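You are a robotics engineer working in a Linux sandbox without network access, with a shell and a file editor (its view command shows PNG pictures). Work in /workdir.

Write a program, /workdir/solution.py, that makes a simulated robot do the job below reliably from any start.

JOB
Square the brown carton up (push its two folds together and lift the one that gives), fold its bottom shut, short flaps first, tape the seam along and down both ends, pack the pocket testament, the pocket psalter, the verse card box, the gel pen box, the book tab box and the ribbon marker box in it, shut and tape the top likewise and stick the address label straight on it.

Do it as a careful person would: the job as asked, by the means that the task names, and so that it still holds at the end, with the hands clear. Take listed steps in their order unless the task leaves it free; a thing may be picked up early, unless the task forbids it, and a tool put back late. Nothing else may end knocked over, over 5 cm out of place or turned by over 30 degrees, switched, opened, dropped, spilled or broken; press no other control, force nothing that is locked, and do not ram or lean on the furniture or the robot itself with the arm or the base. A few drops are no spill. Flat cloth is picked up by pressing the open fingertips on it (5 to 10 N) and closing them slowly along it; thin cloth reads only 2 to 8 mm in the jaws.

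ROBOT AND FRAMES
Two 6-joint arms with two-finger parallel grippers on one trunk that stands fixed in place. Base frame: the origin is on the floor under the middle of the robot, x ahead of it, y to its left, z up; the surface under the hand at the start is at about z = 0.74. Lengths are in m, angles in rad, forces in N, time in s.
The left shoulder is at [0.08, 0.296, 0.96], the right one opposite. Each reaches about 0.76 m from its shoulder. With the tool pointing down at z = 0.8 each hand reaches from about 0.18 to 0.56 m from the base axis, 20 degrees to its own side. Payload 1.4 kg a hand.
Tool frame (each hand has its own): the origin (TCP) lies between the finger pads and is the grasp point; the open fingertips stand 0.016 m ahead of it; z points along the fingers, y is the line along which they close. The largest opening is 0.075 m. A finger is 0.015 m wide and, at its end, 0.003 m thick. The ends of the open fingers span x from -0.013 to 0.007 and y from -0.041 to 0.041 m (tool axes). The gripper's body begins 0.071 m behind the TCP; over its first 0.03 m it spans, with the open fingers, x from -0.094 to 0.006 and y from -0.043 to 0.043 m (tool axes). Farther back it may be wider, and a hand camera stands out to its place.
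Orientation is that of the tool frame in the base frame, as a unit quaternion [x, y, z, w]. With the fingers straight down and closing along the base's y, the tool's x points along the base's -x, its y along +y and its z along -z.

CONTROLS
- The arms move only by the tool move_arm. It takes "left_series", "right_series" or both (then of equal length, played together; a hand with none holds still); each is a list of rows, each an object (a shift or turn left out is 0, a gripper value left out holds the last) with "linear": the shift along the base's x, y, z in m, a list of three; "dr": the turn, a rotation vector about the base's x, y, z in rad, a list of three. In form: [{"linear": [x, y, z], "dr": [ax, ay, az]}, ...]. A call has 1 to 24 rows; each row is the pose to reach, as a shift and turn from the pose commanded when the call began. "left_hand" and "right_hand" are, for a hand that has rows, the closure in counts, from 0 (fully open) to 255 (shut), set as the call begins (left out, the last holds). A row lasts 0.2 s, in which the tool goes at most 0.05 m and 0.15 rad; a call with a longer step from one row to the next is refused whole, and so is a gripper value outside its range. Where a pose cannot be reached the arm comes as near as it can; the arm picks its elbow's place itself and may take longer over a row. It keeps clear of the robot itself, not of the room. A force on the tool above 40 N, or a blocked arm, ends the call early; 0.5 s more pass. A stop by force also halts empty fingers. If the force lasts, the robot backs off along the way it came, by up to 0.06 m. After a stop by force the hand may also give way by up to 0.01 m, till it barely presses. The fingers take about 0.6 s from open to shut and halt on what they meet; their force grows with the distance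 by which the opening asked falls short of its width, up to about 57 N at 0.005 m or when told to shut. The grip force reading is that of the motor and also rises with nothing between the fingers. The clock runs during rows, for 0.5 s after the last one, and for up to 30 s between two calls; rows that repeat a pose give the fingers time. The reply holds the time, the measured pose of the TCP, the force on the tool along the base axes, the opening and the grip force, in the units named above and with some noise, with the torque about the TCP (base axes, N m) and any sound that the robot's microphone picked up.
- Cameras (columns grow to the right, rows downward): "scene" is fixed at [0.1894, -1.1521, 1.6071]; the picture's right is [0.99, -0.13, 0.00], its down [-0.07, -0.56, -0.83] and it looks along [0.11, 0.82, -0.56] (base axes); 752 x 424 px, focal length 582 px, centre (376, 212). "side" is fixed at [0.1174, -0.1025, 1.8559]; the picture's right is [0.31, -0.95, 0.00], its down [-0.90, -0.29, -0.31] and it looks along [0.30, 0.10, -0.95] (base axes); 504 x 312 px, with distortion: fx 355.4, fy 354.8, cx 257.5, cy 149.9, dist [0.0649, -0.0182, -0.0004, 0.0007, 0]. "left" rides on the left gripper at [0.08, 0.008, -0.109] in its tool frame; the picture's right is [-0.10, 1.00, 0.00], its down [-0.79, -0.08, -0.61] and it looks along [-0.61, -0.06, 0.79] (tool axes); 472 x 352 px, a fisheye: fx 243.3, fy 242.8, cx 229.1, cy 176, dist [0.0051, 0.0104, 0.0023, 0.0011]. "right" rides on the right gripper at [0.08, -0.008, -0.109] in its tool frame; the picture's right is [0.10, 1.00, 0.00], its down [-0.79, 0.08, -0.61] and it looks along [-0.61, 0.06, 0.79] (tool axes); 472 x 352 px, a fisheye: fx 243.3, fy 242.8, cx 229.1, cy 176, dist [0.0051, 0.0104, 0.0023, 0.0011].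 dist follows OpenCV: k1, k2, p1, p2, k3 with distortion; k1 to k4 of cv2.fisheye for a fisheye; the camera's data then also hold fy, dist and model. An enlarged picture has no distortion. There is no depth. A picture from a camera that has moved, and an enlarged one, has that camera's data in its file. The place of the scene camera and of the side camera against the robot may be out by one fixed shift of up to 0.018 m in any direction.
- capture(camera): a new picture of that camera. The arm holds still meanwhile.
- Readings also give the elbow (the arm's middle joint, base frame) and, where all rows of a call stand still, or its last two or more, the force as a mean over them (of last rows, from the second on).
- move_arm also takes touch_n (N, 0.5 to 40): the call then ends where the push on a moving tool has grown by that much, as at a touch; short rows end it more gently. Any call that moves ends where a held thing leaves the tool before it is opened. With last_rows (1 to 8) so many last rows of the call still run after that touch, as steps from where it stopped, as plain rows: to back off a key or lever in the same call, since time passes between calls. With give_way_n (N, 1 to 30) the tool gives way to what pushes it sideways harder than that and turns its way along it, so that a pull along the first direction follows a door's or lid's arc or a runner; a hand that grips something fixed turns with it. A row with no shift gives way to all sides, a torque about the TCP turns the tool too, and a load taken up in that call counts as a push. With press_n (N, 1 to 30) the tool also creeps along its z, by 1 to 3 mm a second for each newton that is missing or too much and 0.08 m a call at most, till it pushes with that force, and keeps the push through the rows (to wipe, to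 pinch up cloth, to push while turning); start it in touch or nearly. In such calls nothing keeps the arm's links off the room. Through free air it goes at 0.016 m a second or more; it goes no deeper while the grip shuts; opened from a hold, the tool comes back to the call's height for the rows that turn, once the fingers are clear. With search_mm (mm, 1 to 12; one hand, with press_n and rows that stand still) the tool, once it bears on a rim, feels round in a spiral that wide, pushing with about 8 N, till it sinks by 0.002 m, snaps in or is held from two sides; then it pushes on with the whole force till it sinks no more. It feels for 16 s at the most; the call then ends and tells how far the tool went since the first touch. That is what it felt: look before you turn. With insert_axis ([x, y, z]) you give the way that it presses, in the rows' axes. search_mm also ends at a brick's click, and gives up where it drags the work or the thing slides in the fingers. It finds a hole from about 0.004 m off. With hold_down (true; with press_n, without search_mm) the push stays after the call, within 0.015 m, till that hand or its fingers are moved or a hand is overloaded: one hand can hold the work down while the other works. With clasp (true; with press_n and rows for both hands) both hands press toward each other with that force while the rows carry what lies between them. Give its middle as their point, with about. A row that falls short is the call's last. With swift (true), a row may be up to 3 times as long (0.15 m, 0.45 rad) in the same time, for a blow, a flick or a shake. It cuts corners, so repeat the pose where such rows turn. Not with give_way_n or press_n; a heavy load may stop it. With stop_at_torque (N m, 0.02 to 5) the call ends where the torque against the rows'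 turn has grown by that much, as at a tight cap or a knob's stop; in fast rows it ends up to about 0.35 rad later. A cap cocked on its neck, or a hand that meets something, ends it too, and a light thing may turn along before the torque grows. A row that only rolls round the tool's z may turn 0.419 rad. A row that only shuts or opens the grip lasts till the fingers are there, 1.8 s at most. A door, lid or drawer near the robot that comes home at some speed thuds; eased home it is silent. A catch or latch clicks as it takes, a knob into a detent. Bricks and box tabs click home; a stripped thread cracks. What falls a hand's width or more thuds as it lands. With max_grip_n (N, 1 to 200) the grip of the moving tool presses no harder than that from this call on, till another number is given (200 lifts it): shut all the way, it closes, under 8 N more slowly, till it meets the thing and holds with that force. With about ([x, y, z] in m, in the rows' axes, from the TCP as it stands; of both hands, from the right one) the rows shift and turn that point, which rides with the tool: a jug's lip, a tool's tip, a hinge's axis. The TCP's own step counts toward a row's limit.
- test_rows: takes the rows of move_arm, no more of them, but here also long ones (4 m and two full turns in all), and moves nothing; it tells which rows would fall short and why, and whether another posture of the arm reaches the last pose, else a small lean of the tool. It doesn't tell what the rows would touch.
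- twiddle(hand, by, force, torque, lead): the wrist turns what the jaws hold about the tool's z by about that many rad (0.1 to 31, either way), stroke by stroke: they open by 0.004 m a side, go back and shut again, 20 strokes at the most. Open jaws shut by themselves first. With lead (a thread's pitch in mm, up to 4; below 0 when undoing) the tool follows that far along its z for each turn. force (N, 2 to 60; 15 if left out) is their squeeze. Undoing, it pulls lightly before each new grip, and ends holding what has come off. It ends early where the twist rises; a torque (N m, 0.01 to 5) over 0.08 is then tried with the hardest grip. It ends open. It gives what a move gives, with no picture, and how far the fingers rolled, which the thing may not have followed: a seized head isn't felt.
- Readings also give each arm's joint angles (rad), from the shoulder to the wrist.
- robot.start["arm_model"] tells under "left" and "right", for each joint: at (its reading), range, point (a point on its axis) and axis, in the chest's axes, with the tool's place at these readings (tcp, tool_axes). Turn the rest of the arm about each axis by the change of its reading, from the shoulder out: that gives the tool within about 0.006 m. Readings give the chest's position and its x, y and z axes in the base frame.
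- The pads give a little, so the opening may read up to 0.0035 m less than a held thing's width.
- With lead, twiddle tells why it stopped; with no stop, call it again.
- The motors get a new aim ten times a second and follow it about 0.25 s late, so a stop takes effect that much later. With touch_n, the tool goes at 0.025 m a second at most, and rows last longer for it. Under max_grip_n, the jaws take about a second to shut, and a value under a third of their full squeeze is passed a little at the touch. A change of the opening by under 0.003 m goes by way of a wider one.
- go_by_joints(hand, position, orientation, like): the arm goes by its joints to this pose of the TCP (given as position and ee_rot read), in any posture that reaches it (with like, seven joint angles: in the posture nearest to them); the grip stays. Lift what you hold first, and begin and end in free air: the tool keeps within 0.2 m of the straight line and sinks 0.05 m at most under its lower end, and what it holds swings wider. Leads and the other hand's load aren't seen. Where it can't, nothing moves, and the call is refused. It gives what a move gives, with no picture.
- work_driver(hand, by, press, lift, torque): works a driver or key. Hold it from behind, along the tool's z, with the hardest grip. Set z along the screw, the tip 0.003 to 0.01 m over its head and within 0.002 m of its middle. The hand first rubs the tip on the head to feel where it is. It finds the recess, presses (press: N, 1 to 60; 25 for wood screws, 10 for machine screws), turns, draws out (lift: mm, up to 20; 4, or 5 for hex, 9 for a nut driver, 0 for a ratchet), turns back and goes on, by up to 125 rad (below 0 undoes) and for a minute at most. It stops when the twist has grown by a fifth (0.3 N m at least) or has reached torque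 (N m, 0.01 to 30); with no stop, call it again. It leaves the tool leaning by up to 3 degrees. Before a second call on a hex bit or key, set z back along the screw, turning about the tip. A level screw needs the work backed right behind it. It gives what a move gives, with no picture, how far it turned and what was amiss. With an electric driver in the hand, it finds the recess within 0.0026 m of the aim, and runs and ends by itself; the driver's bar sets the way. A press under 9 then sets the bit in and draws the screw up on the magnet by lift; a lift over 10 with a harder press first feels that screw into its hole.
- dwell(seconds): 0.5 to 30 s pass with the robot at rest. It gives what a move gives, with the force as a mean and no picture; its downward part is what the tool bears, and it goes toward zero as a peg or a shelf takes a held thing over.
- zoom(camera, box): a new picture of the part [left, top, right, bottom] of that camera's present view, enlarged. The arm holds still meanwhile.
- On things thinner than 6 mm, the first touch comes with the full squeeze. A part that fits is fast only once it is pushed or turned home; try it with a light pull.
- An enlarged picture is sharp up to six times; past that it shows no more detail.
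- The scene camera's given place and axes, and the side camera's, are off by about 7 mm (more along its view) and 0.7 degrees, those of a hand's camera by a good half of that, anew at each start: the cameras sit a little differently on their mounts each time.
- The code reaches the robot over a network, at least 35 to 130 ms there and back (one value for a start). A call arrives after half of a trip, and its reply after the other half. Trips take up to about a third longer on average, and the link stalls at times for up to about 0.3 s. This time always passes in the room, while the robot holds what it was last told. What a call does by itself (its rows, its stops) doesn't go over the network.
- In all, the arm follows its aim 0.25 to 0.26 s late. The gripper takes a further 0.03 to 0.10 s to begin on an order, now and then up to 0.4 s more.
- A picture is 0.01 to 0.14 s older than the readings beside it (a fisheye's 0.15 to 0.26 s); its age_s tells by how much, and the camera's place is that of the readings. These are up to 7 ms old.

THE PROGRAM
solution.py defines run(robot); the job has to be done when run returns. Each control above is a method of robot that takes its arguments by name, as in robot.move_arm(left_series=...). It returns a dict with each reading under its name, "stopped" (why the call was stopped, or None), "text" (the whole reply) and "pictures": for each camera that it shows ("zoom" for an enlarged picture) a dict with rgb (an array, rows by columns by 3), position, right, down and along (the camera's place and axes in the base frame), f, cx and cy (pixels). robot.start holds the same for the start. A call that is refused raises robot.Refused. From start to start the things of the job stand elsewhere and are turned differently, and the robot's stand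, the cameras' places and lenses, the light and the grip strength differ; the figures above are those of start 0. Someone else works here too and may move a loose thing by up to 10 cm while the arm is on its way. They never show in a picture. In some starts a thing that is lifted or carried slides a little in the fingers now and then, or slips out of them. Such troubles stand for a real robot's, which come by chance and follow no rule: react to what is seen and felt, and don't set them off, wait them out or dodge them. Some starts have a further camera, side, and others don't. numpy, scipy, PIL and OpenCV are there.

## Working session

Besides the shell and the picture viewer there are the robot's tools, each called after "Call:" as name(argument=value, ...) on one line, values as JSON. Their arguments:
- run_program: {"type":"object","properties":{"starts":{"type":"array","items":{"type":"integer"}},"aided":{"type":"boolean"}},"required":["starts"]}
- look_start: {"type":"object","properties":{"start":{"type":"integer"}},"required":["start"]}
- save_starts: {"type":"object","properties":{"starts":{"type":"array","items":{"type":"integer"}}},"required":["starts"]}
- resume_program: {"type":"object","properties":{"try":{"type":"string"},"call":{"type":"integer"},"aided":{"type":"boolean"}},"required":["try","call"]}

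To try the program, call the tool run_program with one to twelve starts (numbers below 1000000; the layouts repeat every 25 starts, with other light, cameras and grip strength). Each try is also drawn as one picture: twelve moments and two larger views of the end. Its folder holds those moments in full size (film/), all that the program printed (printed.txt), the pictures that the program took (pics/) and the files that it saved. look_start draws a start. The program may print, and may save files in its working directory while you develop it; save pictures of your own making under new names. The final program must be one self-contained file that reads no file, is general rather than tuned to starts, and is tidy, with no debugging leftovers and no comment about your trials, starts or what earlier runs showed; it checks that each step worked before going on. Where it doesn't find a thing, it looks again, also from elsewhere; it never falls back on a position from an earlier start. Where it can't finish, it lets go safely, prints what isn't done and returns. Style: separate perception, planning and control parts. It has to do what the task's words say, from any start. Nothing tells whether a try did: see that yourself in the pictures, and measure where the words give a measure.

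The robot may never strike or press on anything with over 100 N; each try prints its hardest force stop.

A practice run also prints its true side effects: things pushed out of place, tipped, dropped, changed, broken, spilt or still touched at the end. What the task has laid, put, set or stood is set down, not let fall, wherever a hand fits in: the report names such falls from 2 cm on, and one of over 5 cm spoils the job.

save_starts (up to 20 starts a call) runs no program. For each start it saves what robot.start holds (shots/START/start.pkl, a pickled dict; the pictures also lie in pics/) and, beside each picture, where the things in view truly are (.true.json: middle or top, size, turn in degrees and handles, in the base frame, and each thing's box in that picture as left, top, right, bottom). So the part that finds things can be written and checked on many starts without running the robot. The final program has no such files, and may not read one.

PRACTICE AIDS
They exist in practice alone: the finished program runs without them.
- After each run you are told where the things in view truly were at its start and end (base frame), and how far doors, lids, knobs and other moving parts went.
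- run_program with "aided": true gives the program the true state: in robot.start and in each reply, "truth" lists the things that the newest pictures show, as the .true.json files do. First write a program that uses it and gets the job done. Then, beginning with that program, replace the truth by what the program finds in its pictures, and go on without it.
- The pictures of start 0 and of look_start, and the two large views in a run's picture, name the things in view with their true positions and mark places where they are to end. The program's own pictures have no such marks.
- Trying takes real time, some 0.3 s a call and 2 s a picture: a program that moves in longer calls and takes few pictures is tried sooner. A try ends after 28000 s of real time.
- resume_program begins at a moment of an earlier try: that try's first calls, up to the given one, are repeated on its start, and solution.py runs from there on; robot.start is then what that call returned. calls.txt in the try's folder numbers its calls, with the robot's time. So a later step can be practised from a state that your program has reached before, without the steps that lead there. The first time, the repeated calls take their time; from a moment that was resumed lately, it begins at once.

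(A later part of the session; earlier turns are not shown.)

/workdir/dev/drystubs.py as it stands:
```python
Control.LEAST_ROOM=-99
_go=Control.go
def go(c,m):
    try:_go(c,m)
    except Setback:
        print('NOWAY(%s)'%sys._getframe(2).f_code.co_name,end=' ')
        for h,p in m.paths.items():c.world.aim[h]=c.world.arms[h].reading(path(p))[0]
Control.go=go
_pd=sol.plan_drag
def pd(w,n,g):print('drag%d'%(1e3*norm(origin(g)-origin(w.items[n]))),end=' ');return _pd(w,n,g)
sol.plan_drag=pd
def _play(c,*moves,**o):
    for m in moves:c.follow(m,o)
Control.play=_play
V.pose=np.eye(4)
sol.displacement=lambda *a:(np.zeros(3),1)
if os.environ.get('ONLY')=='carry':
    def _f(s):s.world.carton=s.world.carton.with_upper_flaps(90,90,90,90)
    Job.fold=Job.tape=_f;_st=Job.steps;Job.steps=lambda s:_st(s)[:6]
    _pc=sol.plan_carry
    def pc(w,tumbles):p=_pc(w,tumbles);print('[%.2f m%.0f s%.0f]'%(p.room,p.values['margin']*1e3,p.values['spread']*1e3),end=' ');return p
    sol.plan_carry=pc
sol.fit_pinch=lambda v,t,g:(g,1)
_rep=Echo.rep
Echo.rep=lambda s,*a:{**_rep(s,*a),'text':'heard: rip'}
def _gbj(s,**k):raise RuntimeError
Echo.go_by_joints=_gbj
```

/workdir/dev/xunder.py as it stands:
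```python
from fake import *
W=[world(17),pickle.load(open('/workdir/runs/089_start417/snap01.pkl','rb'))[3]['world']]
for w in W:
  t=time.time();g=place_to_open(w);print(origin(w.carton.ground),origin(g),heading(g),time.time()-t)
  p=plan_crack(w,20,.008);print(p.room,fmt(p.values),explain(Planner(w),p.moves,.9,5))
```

```bash
cd /workdir && while pgrep -f dry.py >/dev/null; do sleep 3; done; cat /tmp/dry_all.txt; tools/py dev/xunder.py
```

```text
0 [0.335 0.068] drag85 drag60 drag60 ABABAB
1 [0.411 0.121] drag60 label3.out:r.joint=-0.59 BABAAB
2 [0.424 0.054] drag85 ABABAB
3 [ 0.32  -0.058] drag35 ABABAB
4 [0.387 0.07 ] drag60 drag85 peel3.enter:r.free=-0.19(body/stand) label3.out:r.joint=-0.50 ABABAB
5 [ 0.386 -0.017] crack0.feel:r.free=-0.40(finger/gun) raise0.lower:r.free=-0.17(finger/gun) drag35 drag60 ABABAB
6 [0.382 0.036] drag35 ABABAB
7 [0.483 0.02 ] drag35 drag110 ABABAB
8 [0.386 0.007] drag60 drag135 ABBABA
9 [ 0.437 -0.03 ] drag85 ABABAB
10 [ 0.387 -0.009] drag110 drag85 BAABAB
11 [0.487 0.12 ] ABABAB
12 [0.389 0.088] crack0.feel:r.free=-0.22(finger/gun) ABABAB
13 [0.395 0.111] drag35 ABABAB
14 [0.349 0.066] drag60 ABABAB
15 [0.37  0.144] peel3.enter:r.free=-0.34(body/stand) label3.out:r.joint=-0.50 ABABAB
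16 [ 0.485 -0.019] drag85 drag135 ABABAB
17 [0.334 0.1  ] drag110 drag135 drag85 label3.lay:r.free=-0.14(body/fixed) ABABAB
18 [ 0.41 -0.04] drag85 drag185 ABABAB
19 [0.435 0.059] drag85 ABABAB
20 [ 0.391 -0.035] drag85 ABABAB
21 [0.411 0.115] drag160 ABABAB
22 [ 0.498 -0.058] drag110 drag85 ABABAB
23 [ 0.387 -0.08 ] drag110 BABAAB
24 [0.352 0.022] drag60 ABABAB
[0.334 0.1   0.74 ] [0.305 0.136 0.74 ] 1.9981955437937146e-15 0.35758090019226074
-0.046370019461543927 left_pitch=5.76 right_pitch=-10 left_x=-0.00765 right_x=0.0052 gap=0.0166 feel:r.free[0]=0.84(cam/stand) slide:l.free[3]=0.44(finger/testament) slide:r.free[2]=0.90(finger/gun) lift:l.free[0]=0.63(finger/testament) crease:l.free[12]=-0.05(finger/testament)
[0.32  0.104 0.74 ] [0.302 0.13  0.74 ] 1.5892675521038748e-15 0.299091100692749
0.6595332637334054 left_pitch=4.29 right_pitch=-10 left_x=0.016 right_x=0.0177 gap=0.0168 feel:l.free[0]=0.87(body/fixed) feel:r.free[0]=0.73(cam/stand) brace:l.free[0]=0.85(body/fixed) slide:l.free[3]=0.86(finger/testament) slide:r.free[2]=0.66(finger/gun)
```

```bash
cd /workdir && tools/ed <<'E'
sub('52','gap=(0.017, 0.014, 0.018)','gap=(0.017, 0.012, 0.018)')
E
tools/bak pre094; tools/sol "tries=3"; LIM=-0.3 tools/dry 11
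```

```text
11 [0.487 0.12 ] ABABAB
```

Call:
run_program(starts=[400,401,402,404,407,408,411,413,415,416,418,421], aided=true)

```text
start 400: the program ran to its end; ended at 1675 s after 720 calls; force stops 0; side effects: none; picture: runs/094_start400/film.png
truly, at the start (base frame, m): brown carton middle [0.335, 0.068, 0.742], turned -89.0 degrees; pocket testament middle [0.429, 0.295, 0.752], turned -42.0 degrees; brown carton inside top [0.291, 0.067, 0.818], turned -89.0 degrees; pocket psalter middle [0.28, 0.268, 0.749], turned -76.0 degrees; verse card box middle [0.634, 0.263, 0.752], turned 147.0 degrees; gel pen box middle [0.544, 0.258, 0.751], turned 179.0 degrees; book tab box middle [0.257, 0.363, 0.75], turned -42.0 degrees; ribbon marker box middle [0.612, 0.388, 0.75], turned -90.0 degrees; address label middle [0.327, -0.439, 0.815], turned -94.0 degrees; brown carton back bottom flap middle [0.249, -0.083, 0.751], turned to 0.0 degrees (shut 90.0, open 0.0); brown carton back wall middle [0.338, -0.082, 0.751], turned to 178.0 degrees (shut 90.0, open 0.0); brown carton front bottom flap middle [0.247, 0.067, 0.742], turned to 0.0 degrees (shut 90.0, open 0.0); brown carton left bottom flap middle [0.25, 0.102, 0.748], turned to 0.0 degrees (shut 90.0, open 0.0); brown carton left wall middle [0.335, 0.103, 0.748], turned to 2.0 degrees (shut 90.0, open 0.0); brown carton back top flap middle [0.427, -0.08, 0.751], turned to 0.0 degrees (shut 90.0, open 0.0); brown carton front top flap middle [0.424, 0.07, 0.742], turned to 0.0 degrees (shut 90.0, open 0.0)
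truly, at the end (base frame, m): brown carton middle [0.47, -0.016, 0.792], turned -91.0 degrees; pocket testament middle [0.362, -0.074, 0.759], turned 179.0 degrees; brown carton inside top [0.394, -0.014, 0.748], turned -91.0 degrees; pocket psalter middle [0.364, -0.076, 0.78], turned 180.0 degrees; verse card box middle [0.362, -0.079, 0.801], turned -1.0 degrees; gel pen box middle [0.427, -0.054, 0.758], turned -179.0 degrees; book tab box middle [0.425, -0.078, 0.799], turned 179.0 degrees; ribbon marker box middle [0.429, -0.074, 0.779], turned 179.0 degrees; address label middle [0.431, -0.011, 0.845], turned -1.0 degrees; brown carton right top flap middle [0.39, -0.091, 0.839], turned to 89.9 degrees (shut 90.0, open 0.0); brown carton back top flap middle [0.355, -0.019, 0.843], turned to 90.0 degrees (shut 90.0, open 0.0); brown carton left top flap middle [0.397, 0.057, 0.838], turned to 91.2 degrees (shut 90.0, open 0.0); brown carton right wall middle [0.391, -0.129, 0.792], turned to 87.6 degrees (shut 90.0, open 0.0); brown carton left wall middle [0.396, 0.095, 0.792], turned to 87.6 degrees (shut 90.0, open 0.0); brown carton back wall middle [0.317, -0.018, 0.792], turned to 92.4 degrees (shut 90.0, open 0.0); brown carton front top flap middle [0.432, -0.015, 0.843], turned to 90.2 degrees (shut 90.0, open 0.0)
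truly, parts that move: brown carton back bottom flap turns from 90 (shut) to 0 (open) degrees: 0 at the start, 0 to 90.4 on the way, 90 at the end; brown carton back wall turns from 90 (shut) to 0 (open) degrees: 178 at the start, 45 to 178 on the way, 92.4 at the end; brown carton front bottom flap turns from 90 (shut) to 0 (open) degrees: 0 at the start, 0 to 90.4 on the way, 90 at the end; brown carton left bottom flap turns from 90 (shut) to 0 (open) degrees: 0 at the start, 0 to 152.8 on the way, 89.7 at the end; brown carton left wall turns from 90 (shut) to 0 (open) degrees: 2 at the start, 2 to 135.1 on the way, 87.6 at the end; brown carton back top flap turns from 90 (shut) to 0 (open) degrees: 0 at the start, 0 to 90.8 on the way, 90 at the end; brown carton front top flap turns from 90 (shut) to 0 (open) degrees: 0 at the start, -2.7 to 90.4 on the way, 90.2 at the end; brown carton left top flap turns from 90 (shut) to 0 (open) degrees: 0 at the start, 0 to 154 on the way, 91.2 at the end

start 401: the program ran to its end; ended at 313 s after 148 calls; force stops 0; side effects: none; picture: runs/094_start401/film.png
truly, at the start (base frame, m): brown carton middle [0.411, 0.121, 0.742], turned -100.0 degrees; pocket testament middle [0.297, 0.305, 0.752], turned -87.0 degrees; brown carton inside top [0.367, 0.129, 0.818], turned -100.0 degrees; pocket psalter middle [0.307, 0.424, 0.749], turned 6.0 degrees; verse card box middle [0.419, 0.305, 0.752], turned -92.0 degrees; gel pen box middle [0.519, 0.345, 0.751], turned 179.0 degrees; book tab box middle [0.392, 0.42, 0.75], turned 166.0 degrees; ribbon marker box middle [0.605, 0.354, 0.75], turned 163.0 degrees; address label middle [0.335, -0.375, 0.815], turned -90.0 degrees; brown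 carton back bottom flap middle [0.297, -0.011, 0.751], turned to 0.0 degrees (shut 90.0, open 0.0); brown carton back wall middle [0.385, -0.027, 0.751], turned to 178.0 degrees (shut 90.0, open 0.0); brown carton front bottom flap middle [0.324, 0.136, 0.742], turned to 0.0 degrees (shut 90.0, open 0.0); brown carton left bottom flap middle [0.334, 0.17, 0.748], turned to 0.0 degrees (shut 90.0, open 0.0); brown carton back top flap middle [0.472, -0.042, 0.751], turned to 0.0 degrees (shut 90.0, open 0.0); brown carton left wall middle [0.417, 0.155, 0.748], turned to 2.0 degrees (shut 90.0, open 0.0); brown carton front top flap middle [0.498, 0.105, 0.742], turned to 0.0 degrees (shut 90.0, open 0.0)
truly, at the end (base frame, m): brown carton middle [0.399, 0.203, 0.756], turned -92.0 degrees; pocket testament middle [0.297, 0.305, 0.752], turned -87.0 degrees; brown carton inside top [0.354, 0.194, 0.832], turned -92.0 degrees; pocket psalter middle [0.307, 0.424, 0.749], turned 6.0 degrees; verse card box middle [0.419, 0.305, 0.752], turned -92.0 degrees; gel pen box middle [0.519, 0.345, 0.751], turned 179.0 degrees; book tab box middle [0.392, 0.42, 0.75], turned 166.0 degrees; ribbon marker box middle [0.605, 0.354, 0.75], turned 163.0 degrees; address label middle [0.335, -0.375, 0.815], turned -90.0 degrees; brown carton back bottom flap middle [0.305, 0.068, 0.819], turned to 0.0 degrees (shut 90.0, open 0.0); brown carton back wall middle [0.394, 0.065, 0.819], turned to 149.4 degrees (shut 90.0, open 0.0); brown carton left bottom flap middle [0.315, 0.246, 0.803], turned to 0.1 degrees (shut 90.0, open 0.0); brown carton back top flap middle [0.483, 0.062, 0.819], turned to 0.0 degrees (shut 90.0, open 0.0); brown carton right bottom flap middle [0.308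, 0.027, 0.771], turned to 0.1 degrees (shut 90.0, open 0.0); brown carton right wall middle [0.392, 0.024, 0.771], turned to 30.6 degrees (shut 90.0, open 0.0); brown carton left wall middle [0.4, 0.243, 0.803], turned to 30.6 degrees (shut 90.0, open 0.0)
truly, parts that move: brown carton back bottom flap turns from 90 (shut) to 0 (open) degrees: 0 at the start, 0 to 0 on the way, 0 at the end; brown carton back wall turns from 90 (shut) to 0 (open) degrees: 178 at the start, 104.8 to 178 on the way, 149.4 at the end; brown carton front bottom flap turns from 90 (shut) to 0 (open) degrees: 0 at the start, 0 to 1 on the way, 1 at the end; brown carton left bottom flap turns from 90 (shut) to 0 (open) degrees: 0 at the start, 0 to 0.1 on the way, 0.1 at the end; brown carton back top flap turns from 90 (shut) to 0 (open) degrees: 0 at the start, 0 to 0 on the way, 0 at the end; brown carton left wall turns from 90 (shut) to 0 (open) degrees: 2 at the start, 2 to 75.2 on the way, 30.6 at the end; brown carton front top flap turns from 90 (shut) to 0 (open) degrees: 0 at the start, 0 to 0 on the way, 0 at the end; brown carton left top flap turns from 90 (shut) to 0 (open) degrees: 0 at the start, 0 to 0 on the way, 0 at the end

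start 402: the program ran to its end; ended at 1727 s after 743 calls; force stops 1, the hardest at 46 N; side effects: none; picture: runs/094_start402/film.png
truly, at the start (base frame, m): brown carton middle [0.424, 0.054, 0.742], turned -81.0 degrees; pocket testament middle [0.356, 0.241, 0.752], turned -110.0 degrees; brown carton inside top [0.38, 0.047, 0.818], turned -81.0 degrees; pocket psalter middle [0.368, 0.376, 0.749], turned -19.0 degrees; verse card box middle [0.54, 0.312, 0.752], turned -97.0 degrees; gel pen box middle [0.662, 0.327, 0.751], turned -8.0 degrees; book tab box middle [0.481, 0.404, 0.75], turned 71.0 degrees; ribbon marker box middle [0.476, 0.24, 0.75], turned -83.0 degrees; address label middle [0.394, -0.435, 0.815], turned -97.0 degrees; brown carton front bottom flap middle [0.336, 0.04, 0.742], turned to 0.0 degrees (shut 90.0, open 0.0); brown carton back bottom flap middle [0.36, -0.108, 0.751], turned to 0.0 degrees (shut 90.0, open 0.0); brown carton left bottom flap middle [0.335, 0.076, 0.748], turned to 0.0 degrees (shut 90.0, open 0.0); brown carton right bottom flap middle [0.369, -0.142, 0.744], turned to -0.0 degrees (shut 90.0, open 0.0); brown carton back wall middle [0.447, -0.094, 0.751], turned to 178.0 degrees (shut 90.0, open 0.0); brown carton left wall middle [0.418, 0.089, 0.748], turned to 2.0 degrees (shut 90.0, open 0.0); brown carton right wall middle [0.453, -0.129, 0.744], turned to 2.0 degrees (shut 90.0, open 0.0)
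truly, at the end (base frame, m): brown carton middle [0.515, -0.024, 0.792], turned -93.0 degrees; pocket testament middle [0.407, -0.077, 0.759], turned 177.0 degrees; brown carton inside top [0.438, -0.02, 0.748], turned -93.0 degrees; pocket psalter middle [0.405, -0.079, 0.78], turned 177.0 degrees; verse card box middle [0.402, -0.077, 0.801], turned 178.0 degrees; gel pen box middle [0.472, -0.054, 0.798], turned 179.0 degrees; book tab box middle [0.474, -0.081, 0.777], turned -2.0 degrees; ribbon marker box middle [0.472, -0.074, 0.757], turned 177.0 degrees; address label middle [0.4, -0.016, 0.845], turned -3.0 degrees; brown carton right top flap middle [0.433, -0.097, 0.839], turned to 89.9 degrees (shut 90.0, open 0.0); brown carton back top flap middle [0.399, -0.024, 0.843], turned to 90.2 degrees (shut 90.0, open 0.0); brown carton left top flap middle [0.444, 0.05, 0.838], turned to 92.1 degrees (shut 90.0, open 0.0); brown carton right wall middle [0.432, -0.135, 0.792], turned to 87.6 degrees (shut 90.0, open 0.0); brown carton back wall middle [0.361, -0.022, 0.792], turned to 92.4 degrees (shut 90.0, open 0.0); brown carton left wall middle [0.444, 0.089, 0.792], turned to 87.6 degrees (shut 90.0, open 0.0); brown carton front top flap middle [0.477, -0.022, 0.843], turned to 90.1 degrees (shut 90.0, open 0.0)
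truly, parts that move: brown carton front bottom flap turns from 90 (shut) to 0 (open) degrees: 0 at the start, 0 to 90.4 on the way, 90 at the end; brown carton back bottom flap turns from 90 (shut) to 0 (open) degrees: 0 at the start, 0 to 90.4 on the way, 90 at the end; brown carton left bottom flap turns from 90 (shut) to 0 (open) degrees: 0 at the start, 0 to 156 on the way, 89.7 at the end; brown carton right bottom flap turns from 90 (shut) to 0 (open) degrees: -0 at the start, -0 to 154.8 on the way, 89.7 at the end; brown carton back wall turns from 90 (shut) to 0 (open) degrees: 178 at the start, 45 to 178 on the way, 92.4 at the end; brown carton left wall turns from 90 (shut) to 0 (open) degrees: 2 at the start, 2 to 135.1 on the way, 87.6 at the end; brown carton right wall turns from 90 (shut) to 0 (open) degrees: 2 at the start, 2 to 135.1 on the way, 87.6 at the end; brown carton left top flap turns from 90 (shut) to 0 (open) degrees: 0 at the start, 0 to 155.8 on the way, 92.1 at the end

start 404: the program ran to its end; ended at 1618 s after 723 calls; force stops 0; side effects: none; picture: runs/094_start404/film.png
truly, at the start (base frame, m): brown carton middle [0.387, 0.07, 0.742], turned -90.0 degrees; pocket testament middle [0.297, 0.255, 0.752], turned -87.0 degrees; brown carton inside top [0.342, 0.07, 0.818], turned -90.0 degrees; pocket psalter middle [0.25, 0.361, 0.749], turned -111.0 degrees; verse card box middle [0.409, 0.355, 0.752], turned -36.0 degrees; gel pen box middle [0.519, 0.295, 0.751], turned 179.0 degrees; book tab box middle [0.69, 0.284, 0.75], turned 89.0 degrees; ribbon marker box middle [0.592, 0.285, 0.75], turned -178.0 degrees; address label middle [0.335, -0.425, 0.815], turned -90.0 degrees; brown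 carton back bottom flap middle [0.298, -0.08, 0.751], turned to 0.0 degrees (shut 90.0, open 0.0); brown carton right bottom flap middle [0.302, -0.115, 0.744], turned to -0.0 degrees (shut 90.0, open 0.0); brown carton back wall middle [0.387, -0.08, 0.751], turned to 178.0 degrees (shut 90.0, open 0.0); brown carton front bottom flap middle [0.298, 0.07, 0.742], turned to 0.0 degrees (shut 90.0, open 0.0); brown carton right wall middle [0.387, -0.115, 0.744], turned to 2.0 degrees (shut 90.0, open 0.0); brown carton left bottom flap middle [0.302, 0.105, 0.748], turned to 0.0 degrees (shut 90.0, open 0.0); brown carton left wall middle [0.387, 0.105, 0.748], turned to 2.0 degrees (shut 90.0, open 0.0)
truly, at the end (base frame, m): brown carton middle [0.505, 0.0, 0.792], turned -91.0 degrees; pocket testament middle [0.396, -0.056, 0.759], turned -179.0 degrees; brown carton inside top [0.428, 0.001, 0.748], turned -91.0 degrees; pocket psalter middle [0.395, -0.058, 0.78], turned 179.0 degrees; verse card box middle [0.394, -0.055, 0.801], turned 180.0 degrees; gel pen box middle [0.46, -0.022, 0.758], turned 179.0 degrees; book tab box middle [0.459, -0.068, 0.799], turned 0.0 degrees; ribbon marker box middle [0.461, -0.052, 0.779], turned 179.0 degrees; address label middle [0.385, 0.003, 0.845], turned -1.0 degrees; brown carton right top flap middle [0.426, -0.075, 0.839], turned to 90.0 degrees (shut 90.0, open 0.0); brown carton back top flap middle [0.39, -0.004, 0.843], turned to 90.3 degrees (shut 90.0, open 0.0); brown carton left top flap middle [0.431, 0.072, 0.838], turned to 91.3 degrees (shut 90.0, open 0.0); brown carton right wall middle [0.427, -0.113, 0.792], turned to 87.5 degrees (shut 90.0, open 0.0); brown carton back wall middle [0.352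, -0.004, 0.792], turned to 92.5 degrees (shut 90.0, open 0.0); brown carton front top flap middle [0.467, 0.001, 0.843], turned to 90.1 degrees (shut 90.0, open 0.0); brown carton left wall middle [0.43, 0.11, 0.792], turned to 87.5 degrees (shut 90.0, open 0.0)
truly, parts that move: brown carton back bottom flap turns from 90 (shut) to 0 (open) degrees: 0 at the start, 0 to 90.4 on the way, 90 at the end; brown carton right bottom flap turns from 90 (shut) to 0 (open) degrees: -0 at the start, -0 to 153.7 on the way, 89.7 at the end; brown carton back wall turns from 90 (shut) to 0 (open) degrees: 178 at the start, 45 to 178 on the way, 92.5 at the end; brown carton front bottom flap turns from 90 (shut) to 0 (open) degrees: 0 at the start, 0 to 90.3 on the way, 90 at the end; brown carton right wall turns from 90 (shut) to 0 (open) degrees: 2 at the start, 2 to 135.1 on the way, 87.5 at the end; brown carton left bottom flap turns from 90 (shut) to 0 (open) degrees: 0 at the start, 0 to 151.8 on the way, 89.7 at the end; brown carton left wall turns from 90 (shut) to 0 (open) degrees: 2 at the start, 2 to 114.4 on the way, 87.5 at the end; brown carton left top flap turns from 90 (shut) to 0 (open) degrees: 0 at the start, 0 to 154.2 on the way, 91.3 at the end

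start 407: the program ran to its end; ended at 1624 s after 706 calls; force stops 0; side effects: none; picture: runs/094_start407/film.png
truly, at the start (base frame, m): brown carton middle [0.483, 0.02, 0.742], turned -89.0 degrees; pocket testament middle [0.31, 0.23, 0.752], turned 82.0 degrees; brown carton inside top [0.438, 0.019, 0.818], turned -89.0 degrees; pocket psalter middle [0.364, 0.319, 0.749], turned -77.0 degrees; verse card box middle [0.48, 0.187, 0.752], turned -83.0 degrees; gel pen box middle [0.599, 0.347, 0.751], turned 80.0 degrees; book tab box middle [0.582, 0.251, 0.75], turned -31.0 degrees; ribbon marker box middle [0.731, 0.211, 0.75], turned 131.0 degrees; address label middle [0.439, -0.492, 0.815], turned -87.0 degrees; brown carton front bottom flap middle [0.394, 0.018, 0.742], turned to 0.0 degrees (shut 90.0, open 0.0); brown carton back bottom flap middle [0.396, -0.131, 0.751], turned to 0.0 degrees (shut 90.0, open 0.0); brown carton left bottom flap middle [0.398, 0.054, 0.748], turned to 0.0 degrees (shut 90.0, open 0.0); brown carton back wall middle [0.485, -0.13, 0.751], turned to 178.0 degrees (shut 90.0, open 0.0); brown carton left wall middle [0.483, 0.055, 0.748], turned to 2.0 degrees (shut 90.0, open 0.0); brown carton front top flap middle [0.572, 0.021, 0.742], turned to 0.0 degrees (shut 90.0, open 0.0); brown carton left top flap middle [0.568, 0.056, 0.748], turned to 0.0 degrees (shut 90.0, open 0.0)
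truly, at the end (base frame, m): brown carton middle [0.519, -0.013, 0.792], turned -92.0 degrees; pocket testament middle [0.412, -0.069, 0.759], turned -1.0 degrees; brown carton inside top [0.442, -0.01, 0.748], turned -92.0 degrees; pocket psalter middle [0.41, -0.074, 0.78], turned 179.0 degrees; verse card box middle [0.41, -0.071, 0.801], turned 179.0 degrees; gel pen box middle [0.485, -0.05, 0.758], turned 0.0 degrees; book tab box middle [0.476, -0.072, 0.799], turned 179.0 degrees; ribbon marker box middle [0.475, -0.063, 0.779], turned -1.0 degrees; address label middle [0.401, -0.009, 0.845], turned -2.0 degrees; brown carton right top flap middle [0.438, -0.087, 0.839], turned to 90.0 degrees (shut 90.0, open 0.0); brown carton back top flap middle [0.403, -0.015, 0.843], turned to 90.3 degrees (shut 90.0, open 0.0); brown carton left top flap middle [0.446, 0.06, 0.839], turned to 90.5 degrees (shut 90.0, open 0.0); brown carton right wall middle [0.438, -0.125, 0.792], turned to 87.5 degrees (shut 90.0, open 0.0); brown carton back wall middle [0.365, -0.014, 0.792], turned to 92.5 degrees (shut 90.0, open 0.0); brown carton left wall middle [0.446, 0.098, 0.792], turned to 87.5 degrees (shut 90.0, open 0.0); brown carton front top flap middle [0.481, -0.012, 0.843], turned to 90.2 degrees (shut 90.0, open 0.0)
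truly, parts that move: brown carton front bottom flap turns from 90 (shut) to 0 (open) degrees: 0 at the start, 0 to 90.4 on the way, 90 at the end; brown carton back bottom flap turns from 90 (shut) to 0 (open) degrees: 0 at the start, 0 to 90.4 on the way, 90 at the end; brown carton left bottom flap turns from 90 (shut) to 0 (open) degrees: 0 at the start, 0 to 152.4 on the way, 89.7 at the end; brown carton back wall turns from 90 (shut) to 0 (open) degrees: 178 at the start, 45 to 178 on the way, 92.5 at the end; brown carton left wall turns from 90 (shut) to 0 (open) degrees: 2 at the start, 2 to 110.6 on the way, 87.5 at the end; brown carton front top flap turns from 90 (shut) to 0 (open) degrees: 0 at the start, -2.3 to 90.4 on the way, 90.2 at the end; brown carton left top flap turns from 90 (shut) to 0 (open) degrees: 0 at the start, 0 to 152.9 on the way, 90.5 at the end; brown carton back top flap turns from 90 (shut) to 0 (open) degrees: 0 at the start, 0 to 90.8 on the way, 90.3 at the end

start 408: the program ran to its end; ended at 1979 s after 883 calls; force stops 2, the hardest at 48 N; side effects: none; picture: runs/094_start408/film.png
truly, at the start (base frame, m): brown carton middle [0.386, 0.007, 0.742], turned -101.0 degrees; pocket testament middle [0.216, 0.15, 0.752], turned 24.0 degrees; brown carton inside top [0.342, 0.016, 0.818], turned -101.0 degrees; pocket psalter middle [0.214, 0.289, 0.749], turned 116.0 degrees; verse card box middle [0.366, 0.183, 0.752], turned -115.0 degrees; gel pen box middle [0.45, 0.288, 0.751], turned 112.0 degrees; book tab box middle [0.309, 0.285, 0.75], turned 5.0 degrees; ribbon marker box middle [0.578, 0.187, 0.75], turned 78.0 degrees; address label middle [0.405, -0.535, 0.815], turned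 -84.0 degrees; brown carton front bottom flap middle [0.299, 0.024, 0.742], turned to 0.0 degrees (shut 90.0, open 0.0); brown carton back bottom flap middle [0.269, -0.123, 0.751], turned to 0.0 degrees (shut 90.0, open 0.0); brown carton left bottom flap middle [0.31, 0.058, 0.748], turned to 0.0 degrees (shut 90.0, open 0.0); brown carton back wall middle [0.357, -0.14, 0.751], turned to 178.0 degrees (shut 90.0, open 0.0); brown carton right bottom flap middle [0.266, -0.158, 0.744], turned to -0.0 degrees (shut 90.0, open 0.0); brown carton left wall middle [0.393, 0.041, 0.748], turned to 2.0 degrees (shut 90.0, open 0.0); brown carton right wall middle [0.35, -0.175, 0.744], turned to 2.0 degrees (shut 90.0, open 0.0)
truly, at the end (base frame, m): brown carton middle [0.504, -0.044, 0.792], turned -88.0 degrees; pocket testament middle [0.396, -0.105, 0.759], turned 2.0 degrees; brown carton inside top [0.427, -0.047, 0.748], turned -88.0 degrees; pocket psalter middle [0.409, -0.091, 0.804], turned 7.0 degrees; verse card box middle [0.398, -0.106, 0.783], turned -177.0 degrees; gel pen box middle [0.465, -0.074, 0.758], turned 2.0 degrees; book tab box middle [0.462, -0.11, 0.799], turned 1.0 degrees; ribbon marker box middle [0.464, -0.101, 0.779], turned 2.0 degrees; address label middle [0.386, -0.046, 0.845], turned 1.0 degrees; brown carton right top flap middle [0.429, -0.123, 0.839], turned to 89.8 degrees (shut 90.0, open 0.0); brown carton back top flap middle [0.389, -0.054, 0.843], turned to 90.0 degrees (shut 90.0, open 0.0); brown carton left top flap middle [0.426, 0.024, 0.838], turned to 91.5 degrees (shut 90.0, open 0.0); brown carton right wall middle [0.431, -0.162, 0.792], turned to 87.4 degrees (shut 90.0, open 0.0); brown carton back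 wall middle [0.351, -0.056, 0.792], turned to 92.6 degrees (shut 90.0, open 0.0); brown carton left wall middle [0.423, 0.062, 0.792], turned to 87.4 degrees (shut 90.0, open 0.0); brown carton front top flap middle [0.466, -0.045, 0.843], turned to 90.1 degrees (shut 90.0, open 0.0)
truly, parts that move: brown carton front bottom flap turns from 90 (shut) to 0 (open) degrees: 0 at the start, 0 to 90.4 on the way, 90 at the end; brown carton back bottom flap turns from 90 (shut) to 0 (open) degrees: 0 at the start, 0 to 90.4 on the way, 90 at the end; brown carton left bottom flap turns from 90 (shut) to 0 (open) degrees: 0 at the start, 0 to 151.7 on the way, 89.7 at the end; brown carton back wall turns from 90 (shut) to 0 (open) degrees: 178 at the start, 45 to 178 on the way, 92.6 at the end; brown carton right bottom flap turns from 90 (shut) to 0 (open) degrees: -0 at the start, -0 to 151 on the way, 89.7 at the end; brown carton left wall turns from 90 (shut) to 0 (open) degrees: 2 at the start, 2 to 135.1 on the way, 87.4 at the end; brown carton right wall turns from 90 (shut) to 0 (open) degrees: 2 at the start, 2 to 135.1 on the way, 87.4 at the end; brown carton right top flap turns from 90 (shut) to 0 (open) degrees: -0 at the start, -1.5 to 109.2 on the way, 89.8 at the end

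start 411: the program ran to its end; ended at 1347 s after 620 calls; force stops 0; side effects: none; picture: runs/094_start411/film.png
truly, at the start (base frame, m): pocket testament middle [0.4, 0.324, 0.752], turned 95.0 degrees; brown carton inside top [0.442, 0.12, 0.818], turned -90.0 degrees; pocket psalter middle [0.359, 0.419, 0.749], turned -61.0 degrees; verse card box middle [0.519, 0.305, 0.752], turned -92.0 degrees; gel pen box middle [0.66, 0.439, 0.751], turned 104.0 degrees; book tab box middle [0.534, 0.433, 0.75], turned -29.0 degrees; ribbon marker box middle [0.699, 0.314, 0.75], turned -58.0 degrees; address label middle [0.435, -0.375, 0.815], turned -90.0 degrees; brown carton back bottom flap middle [0.398, -0.03, 0.751], turned to 0.0 degrees (shut 90.0, open 0.0); brown carton right bottom flap middle [0.402, -0.065, 0.744], turned to -0.0 degrees (shut 90.0, open 0.0); brown carton left bottom flap middle [0.402, 0.155, 0.748], turned to 0.0 degrees (shut 90.0, open 0.0); brown carton front bottom flap middle [0.398, 0.12, 0.742], turned to 0.0 degrees (shut 90.0, open 0.0); brown carton back wall middle [0.487, -0.03, 0.751], turned to 178.0 degrees (shut 90.0, open 0.0); brown carton left wall middle [0.487, 0.155, 0.748], turned to 2.0 degrees (shut 90.0, open 0.0); brown carton right wall middle [0.487, -0.065, 0.744], turned to 2.0 degrees (shut 90.0, open 0.0); brown carton left top flap middle [0.572, 0.155, 0.748], turned to 0.0 degrees (shut 90.0, open 0.0)
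truly, at the end (base frame, m): brown carton middle [0.448, 0.014, 0.792], turned -108.0 degrees; pocket testament middle [0.334, -0.004, 0.759], turned -21.0 degrees; brown carton inside top [0.375, 0.038, 0.748], turned -108.0 degrees; pocket psalter middle [0.333, -0.005, 0.78], turned 159.0 degrees; verse card box middle [0.332, -0.005, 0.801], turned 159.0 degrees; gel pen box middle [0.393, -0.005, 0.758], turned -20.0 degrees; book tab box middle [0.394, -0.026, 0.799], turned 161.0 degrees; ribbon marker box middle [0.395, -0.029, 0.779], turned 160.0 degrees; address label middle [0.435, -0.375, 0.815], turned -90.0 degrees; brown carton back top flap middle [0.332, 0.059, 0.867], turned to 51.5 degrees (shut 90.0, open 0.0); brown carton right top flap middle [0.354, -0.029, 0.842], turned to 85.1 degrees (shut 90.0, open 0.0); brown carton right wall middle [0.34, -0.065, 0.792], turned to 92.4 degrees (shut 90.0, open 0.0); brown carton left top flap middle [0.397, 0.112, 0.84], turned to 88.7 degrees (shut 90.0, open 0.0); brown carton front top flap middle [0.449, 0.014, 0.881], turned to -1.5 degrees (shut 90.0, open 0.0); brown carton back wall middle [0.304, 0.069, 0.792], turned to 87.6 degrees (shut 90.0, open 0.0); brown carton left wall middle [0.411, 0.148, 0.792], turned to 92.4 degrees (shut 90.0, open 0.0)
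truly, parts that move: brown carton back bottom flap turns from 90 (shut) to 0 (open) degrees: 0 at the start, -0.3 to 90.7 on the way, 90 at the end; brown carton right bottom flap turns from 90 (shut) to 0 (open) degrees: -0 at the start, -0 to 153.9 on the way, 89.7 at the end; brown carton left bottom flap turns from 90 (shut) to 0 (open) degrees: 0 at the start, 0 to 144.6 on the way, 89.7 at the end; brown carton front bottom flap turns from 90 (shut) to 0 (open) degrees: 0 at the start, -1.7 to 90.7 on the way, 90 at the end; brown carton back wall turns from 90 (shut) to 0 (open) degrees: 178 at the start, 45 to 178 on the way, 87.6 at the end; brown carton left wall turns from 90 (shut) to 0 (open) degrees: 2 at the start, 2 to 116.2 on the way, 92.4 at the end; brown carton right wall turns from 90 (shut) to 0 (open) degrees: 2 at the start, 2 to 135 on the way, 92.4 at the end; brown carton left top flap turns from 90 (shut) to 0 (open) degrees: 0 at the start, -0.8 to 149.3 on the way, 88.7 at the end

start 413: the program ran to its end; ended at 1589 s after 694 calls; force stops 0; side effects: none; picture: runs/094_start413/film.png
truly, at the start (base frame, m): brown carton middle [0.395, 0.111, 0.742], turned -94.0 degrees; pocket testament middle [0.243, 0.28, 0.752], turned 162.0 degrees; brown carton inside top [0.351, 0.114, 0.818], turned -94.0 degrees; pocket psalter middle [0.279, 0.417, 0.749], turned -129.0 degrees; verse card box middle [0.39, 0.291, 0.752], turned 17.0 degrees; gel pen box middle [0.496, 0.354, 0.751], turned 11.0 degrees; book tab box middle [0.392, 0.405, 0.75], turned 89.0 degrees; ribbon marker box middle [0.623, 0.419, 0.75], turned 168.0 degrees; address label middle [0.324, -0.387, 0.815], turned -92.0 degrees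; brown carton back bottom flap middle [0.298, -0.033, 0.751], turned to 0.0 degrees (shut 90.0, open 0.0); brown carton front bottom flap middle [0.307, 0.117, 0.742], turned to 0.0 degrees (shut 90.0, open 0.0); brown carton left bottom flap middle [0.313, 0.151, 0.748], turned to 0.0 degrees (shut 90.0, open 0.0); brown carton back wall middle [0.386, -0.038, 0.751], turned to 178.0 degrees (shut 90.0, open 0.0); brown carton left wall middle [0.398, 0.146, 0.748], turned to 2.0 degrees (shut 90.0, open 0.0); brown carton back top flap middle [0.475, -0.044, 0.751], turned to 0.0 degrees (shut 90.0, open 0.0); brown carton front top flap middle [0.484, 0.106, 0.742], turned to 0.0 degrees (shut 90.0, open 0.0)
truly, at the end (base frame, m): brown carton middle [0.481, 0.04, 0.792], turned -85.0 degrees; pocket testament middle [0.374, -0.025, 0.759], turned 8.0 degrees; brown carton inside top [0.404, 0.034, 0.748], turned -85.0 degrees; pocket psalter middle [0.373, -0.029, 0.78], turned -174.0 degrees; verse card box middle [0.376, -0.026, 0.801], turned 5.0 degrees; gel pen box middle [0.439, 0.003, 0.758], turned 5.0 degrees; book tab box middle [0.443, -0.022, 0.799], turned 6.0 degrees; ribbon marker box middle [0.443, -0.016, 0.779], turned 5.0 degrees; address label middle [0.363, 0.034, 0.845], turned 5.0 degrees; brown carton right top flap middle [0.409, -0.043, 0.839], turned to 89.9 degrees (shut 90.0, open 0.0); brown carton left top flap middle [0.4, 0.104, 0.838], turned to 91.9 degrees (shut 90.0, open 0.0); brown carton back top flap middle [0.366, 0.024, 0.843], turned to 90.2 degrees (shut 90.0, open 0.0); brown carton right wall middle [0.414, -0.081, 0.792], turned to 87.5 degrees (shut 90.0, open 0.0); brown carton left wall middle [0.395, 0.142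, 0.792], turned to 87.5 degrees (shut 90.0, open 0.0); brown carton back wall middle [0.328, 0.021, 0.792], turned to 92.5 degrees (shut 90.0, open 0.0); brown carton front top flap middle [0.443, 0.037, 0.843], turned to 90.1 degrees (shut 90.0, open 0.0)
truly, parts that move: brown carton back bottom flap turns from 90 (shut) to 0 (open) degrees: 0 at the start, 0 to 90.4 on the way, 90 at the end; brown carton front bottom flap turns from 90 (shut) to 0 (open) degrees: 0 at the start, 0 to 90.4 on the way, 90 at the end; brown carton left bottom flap turns from 90 (shut) to 0 (open) degrees: 0 at the start, 0 to 152.3 on the way, 89.7 at the end; brown carton back wall turns from 90 (shut) to 0 (open) degrees: 178 at the start, 45 to 178 on the way, 92.5 at the end; brown carton left wall turns from 90 (shut) to 0 (open) degrees: 2 at the start, 2 to 135 on the way, 87.5 at the end; brown carton back top flap turns from 90 (shut) to 0 (open) degrees: 0 at the start, 0 to 90.8 on the way, 90.2 at the end; brown carton front top flap turns from 90 (shut) to 0 (open) degrees: 0 at the start, -2.9 to 90.4 on the way, 90.1 at the end; brown carton left top flap turns from 90 (shut) to 0 (open) degrees: 0 at the start, 0 to 155.1 on the way, 91.9 at the end

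start 415: the program ran to its end; ended at 457 s after 213 calls; force stops 0; side effects: none; picture: runs/094_start415/film.png
truly, at the start (base frame, m): brown carton middle [0.37, 0.144, 0.742], turned -103.0 degrees; pocket testament middle [0.282, 0.345, 0.752], turned -15.0 degrees; brown carton inside top [0.326, 0.154, 0.818], turned -103.0 degrees; pocket psalter middle [0.308, 0.447, 0.749], turned 76.0 degrees; verse card box middle [0.415, 0.326, 0.752], turned -105.0 degrees; gel pen box middle [0.522, 0.327, 0.751], turned 174.0 degrees; book tab box middle [0.416, 0.426, 0.75], turned 57.0 degrees; ribbon marker box middle [0.622, 0.36, 0.75], turned 98.0 degrees; address label middle [0.346, -0.389, 0.815], turned -88.0 degrees; brown carton back bottom flap middle [0.249, 0.018, 0.751], turned to 0.0 degrees (shut 90.0, open 0.0); brown carton back wall middle [0.335, -0.002, 0.751], turned to 178.0 degrees (shut 90.0, open 0.0); brown carton front bottom flap middle [0.283, 0.164, 0.742], turned to 0.0 degrees (shut 90.0, open 0.0); brown carton back top flap middle [0.422, -0.022, 0.751], turned to 0.0 degrees (shut 90.0, open 0.0); brown carton left bottom flap middle [0.295, 0.198, 0.748], turned to 0.0 degrees (shut 90.0, open 0.0); brown carton left wall middle [0.378, 0.178, 0.748], turned to 2.0 degrees (shut 90.0, open 0.0); brown carton front top flap middle [0.456, 0.124, 0.742], turned to 0.0 degrees (shut 90.0, open 0.0)
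truly, at the end (base frame, m): brown carton middle [0.356, 0.258, 0.76], turned -90.0 degrees; pocket testament middle [0.282, 0.345, 0.752], turned -15.0 degrees; brown carton inside top [0.311, 0.245, 0.836], turned -90.0 degrees; pocket psalter middle [0.308, 0.447, 0.749], turned 76.0 degrees; verse card box middle [0.415, 0.326, 0.752], turned -104.0 degrees; gel pen box middle [0.522, 0.327, 0.751], turned 174.0 degrees; book tab box middle [0.416, 0.426, 0.75], turned 57.0 degrees; ribbon marker box middle [0.622, 0.36, 0.75], turned 98.0 degrees; address label middle [0.346, -0.389, 0.815], turned -88.0 degrees; brown carton back bottom flap middle [0.267, 0.118, 0.819], turned to 0.0 degrees (shut 90.0, open 0.0); brown carton back wall middle [0.356, 0.118, 0.819], turned to 149.0 degrees (shut 90.0, open 0.0); brown carton left bottom flap middle [0.271, 0.297, 0.81], turned to 0.1 degrees (shut 90.0, open 0.0); brown carton back top flap middle [0.444, 0.118, 0.819], turned to 0.0 degrees (shut 90.0, open 0.0); brown carton right bottom flap middle [0.271, 0.079, 0.769], turned to 0.0 degrees (shut 90.0, open 0.0); brown carton right wall middle [0.356, 0.079, 0.769], turned to 31.0 degrees (shut 90.0, open 0.0); brown carton front bottom flap middle [0.267, 0.258, 0.761], turned to 1.2 degrees (shut 90.0, open 0.0)
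truly, parts that move: brown carton back bottom flap turns from 90 (shut) to 0 (open) degrees: 0 at the start, 0 to 0 on the way, 0 at the end; brown carton back wall turns from 90 (shut) to 0 (open) degrees: 178 at the start, 103.3 to 178 on the way, 149 at the end; brown carton front bottom flap turns from 90 (shut) to 0 (open) degrees: 0 at the start, 0 to 1.2 on the way, 1.2 at the end; brown carton back top flap turns from 90 (shut) to 0 (open) degrees: 0 at the start, 0 to 0 on the way, 0 at the end; brown carton left bottom flap turns from 90 (shut) to 0 (open) degrees: 0 at the start, 0 to 0.1 on the way, 0.1 at the end; brown carton left wall turns from 90 (shut) to 0 (open) degrees: 2 at the start, 2 to 76.7 on the way, 31 at the end; brown carton front top flap turns from 90 (shut) to 0 (open) degrees: 0 at the start, 0 to 0.3 on the way, 0.3 at the end; brown carton left top flap turns from 90 (shut) to 0 (open) degrees: 0 at the start, 0 to 0.1 on the way, 0.1 at the end

start 416: the program ran to its end; ended at 1846 s after 856 calls; force stops 0; side effects: none; picture: runs/094_start416/film.png
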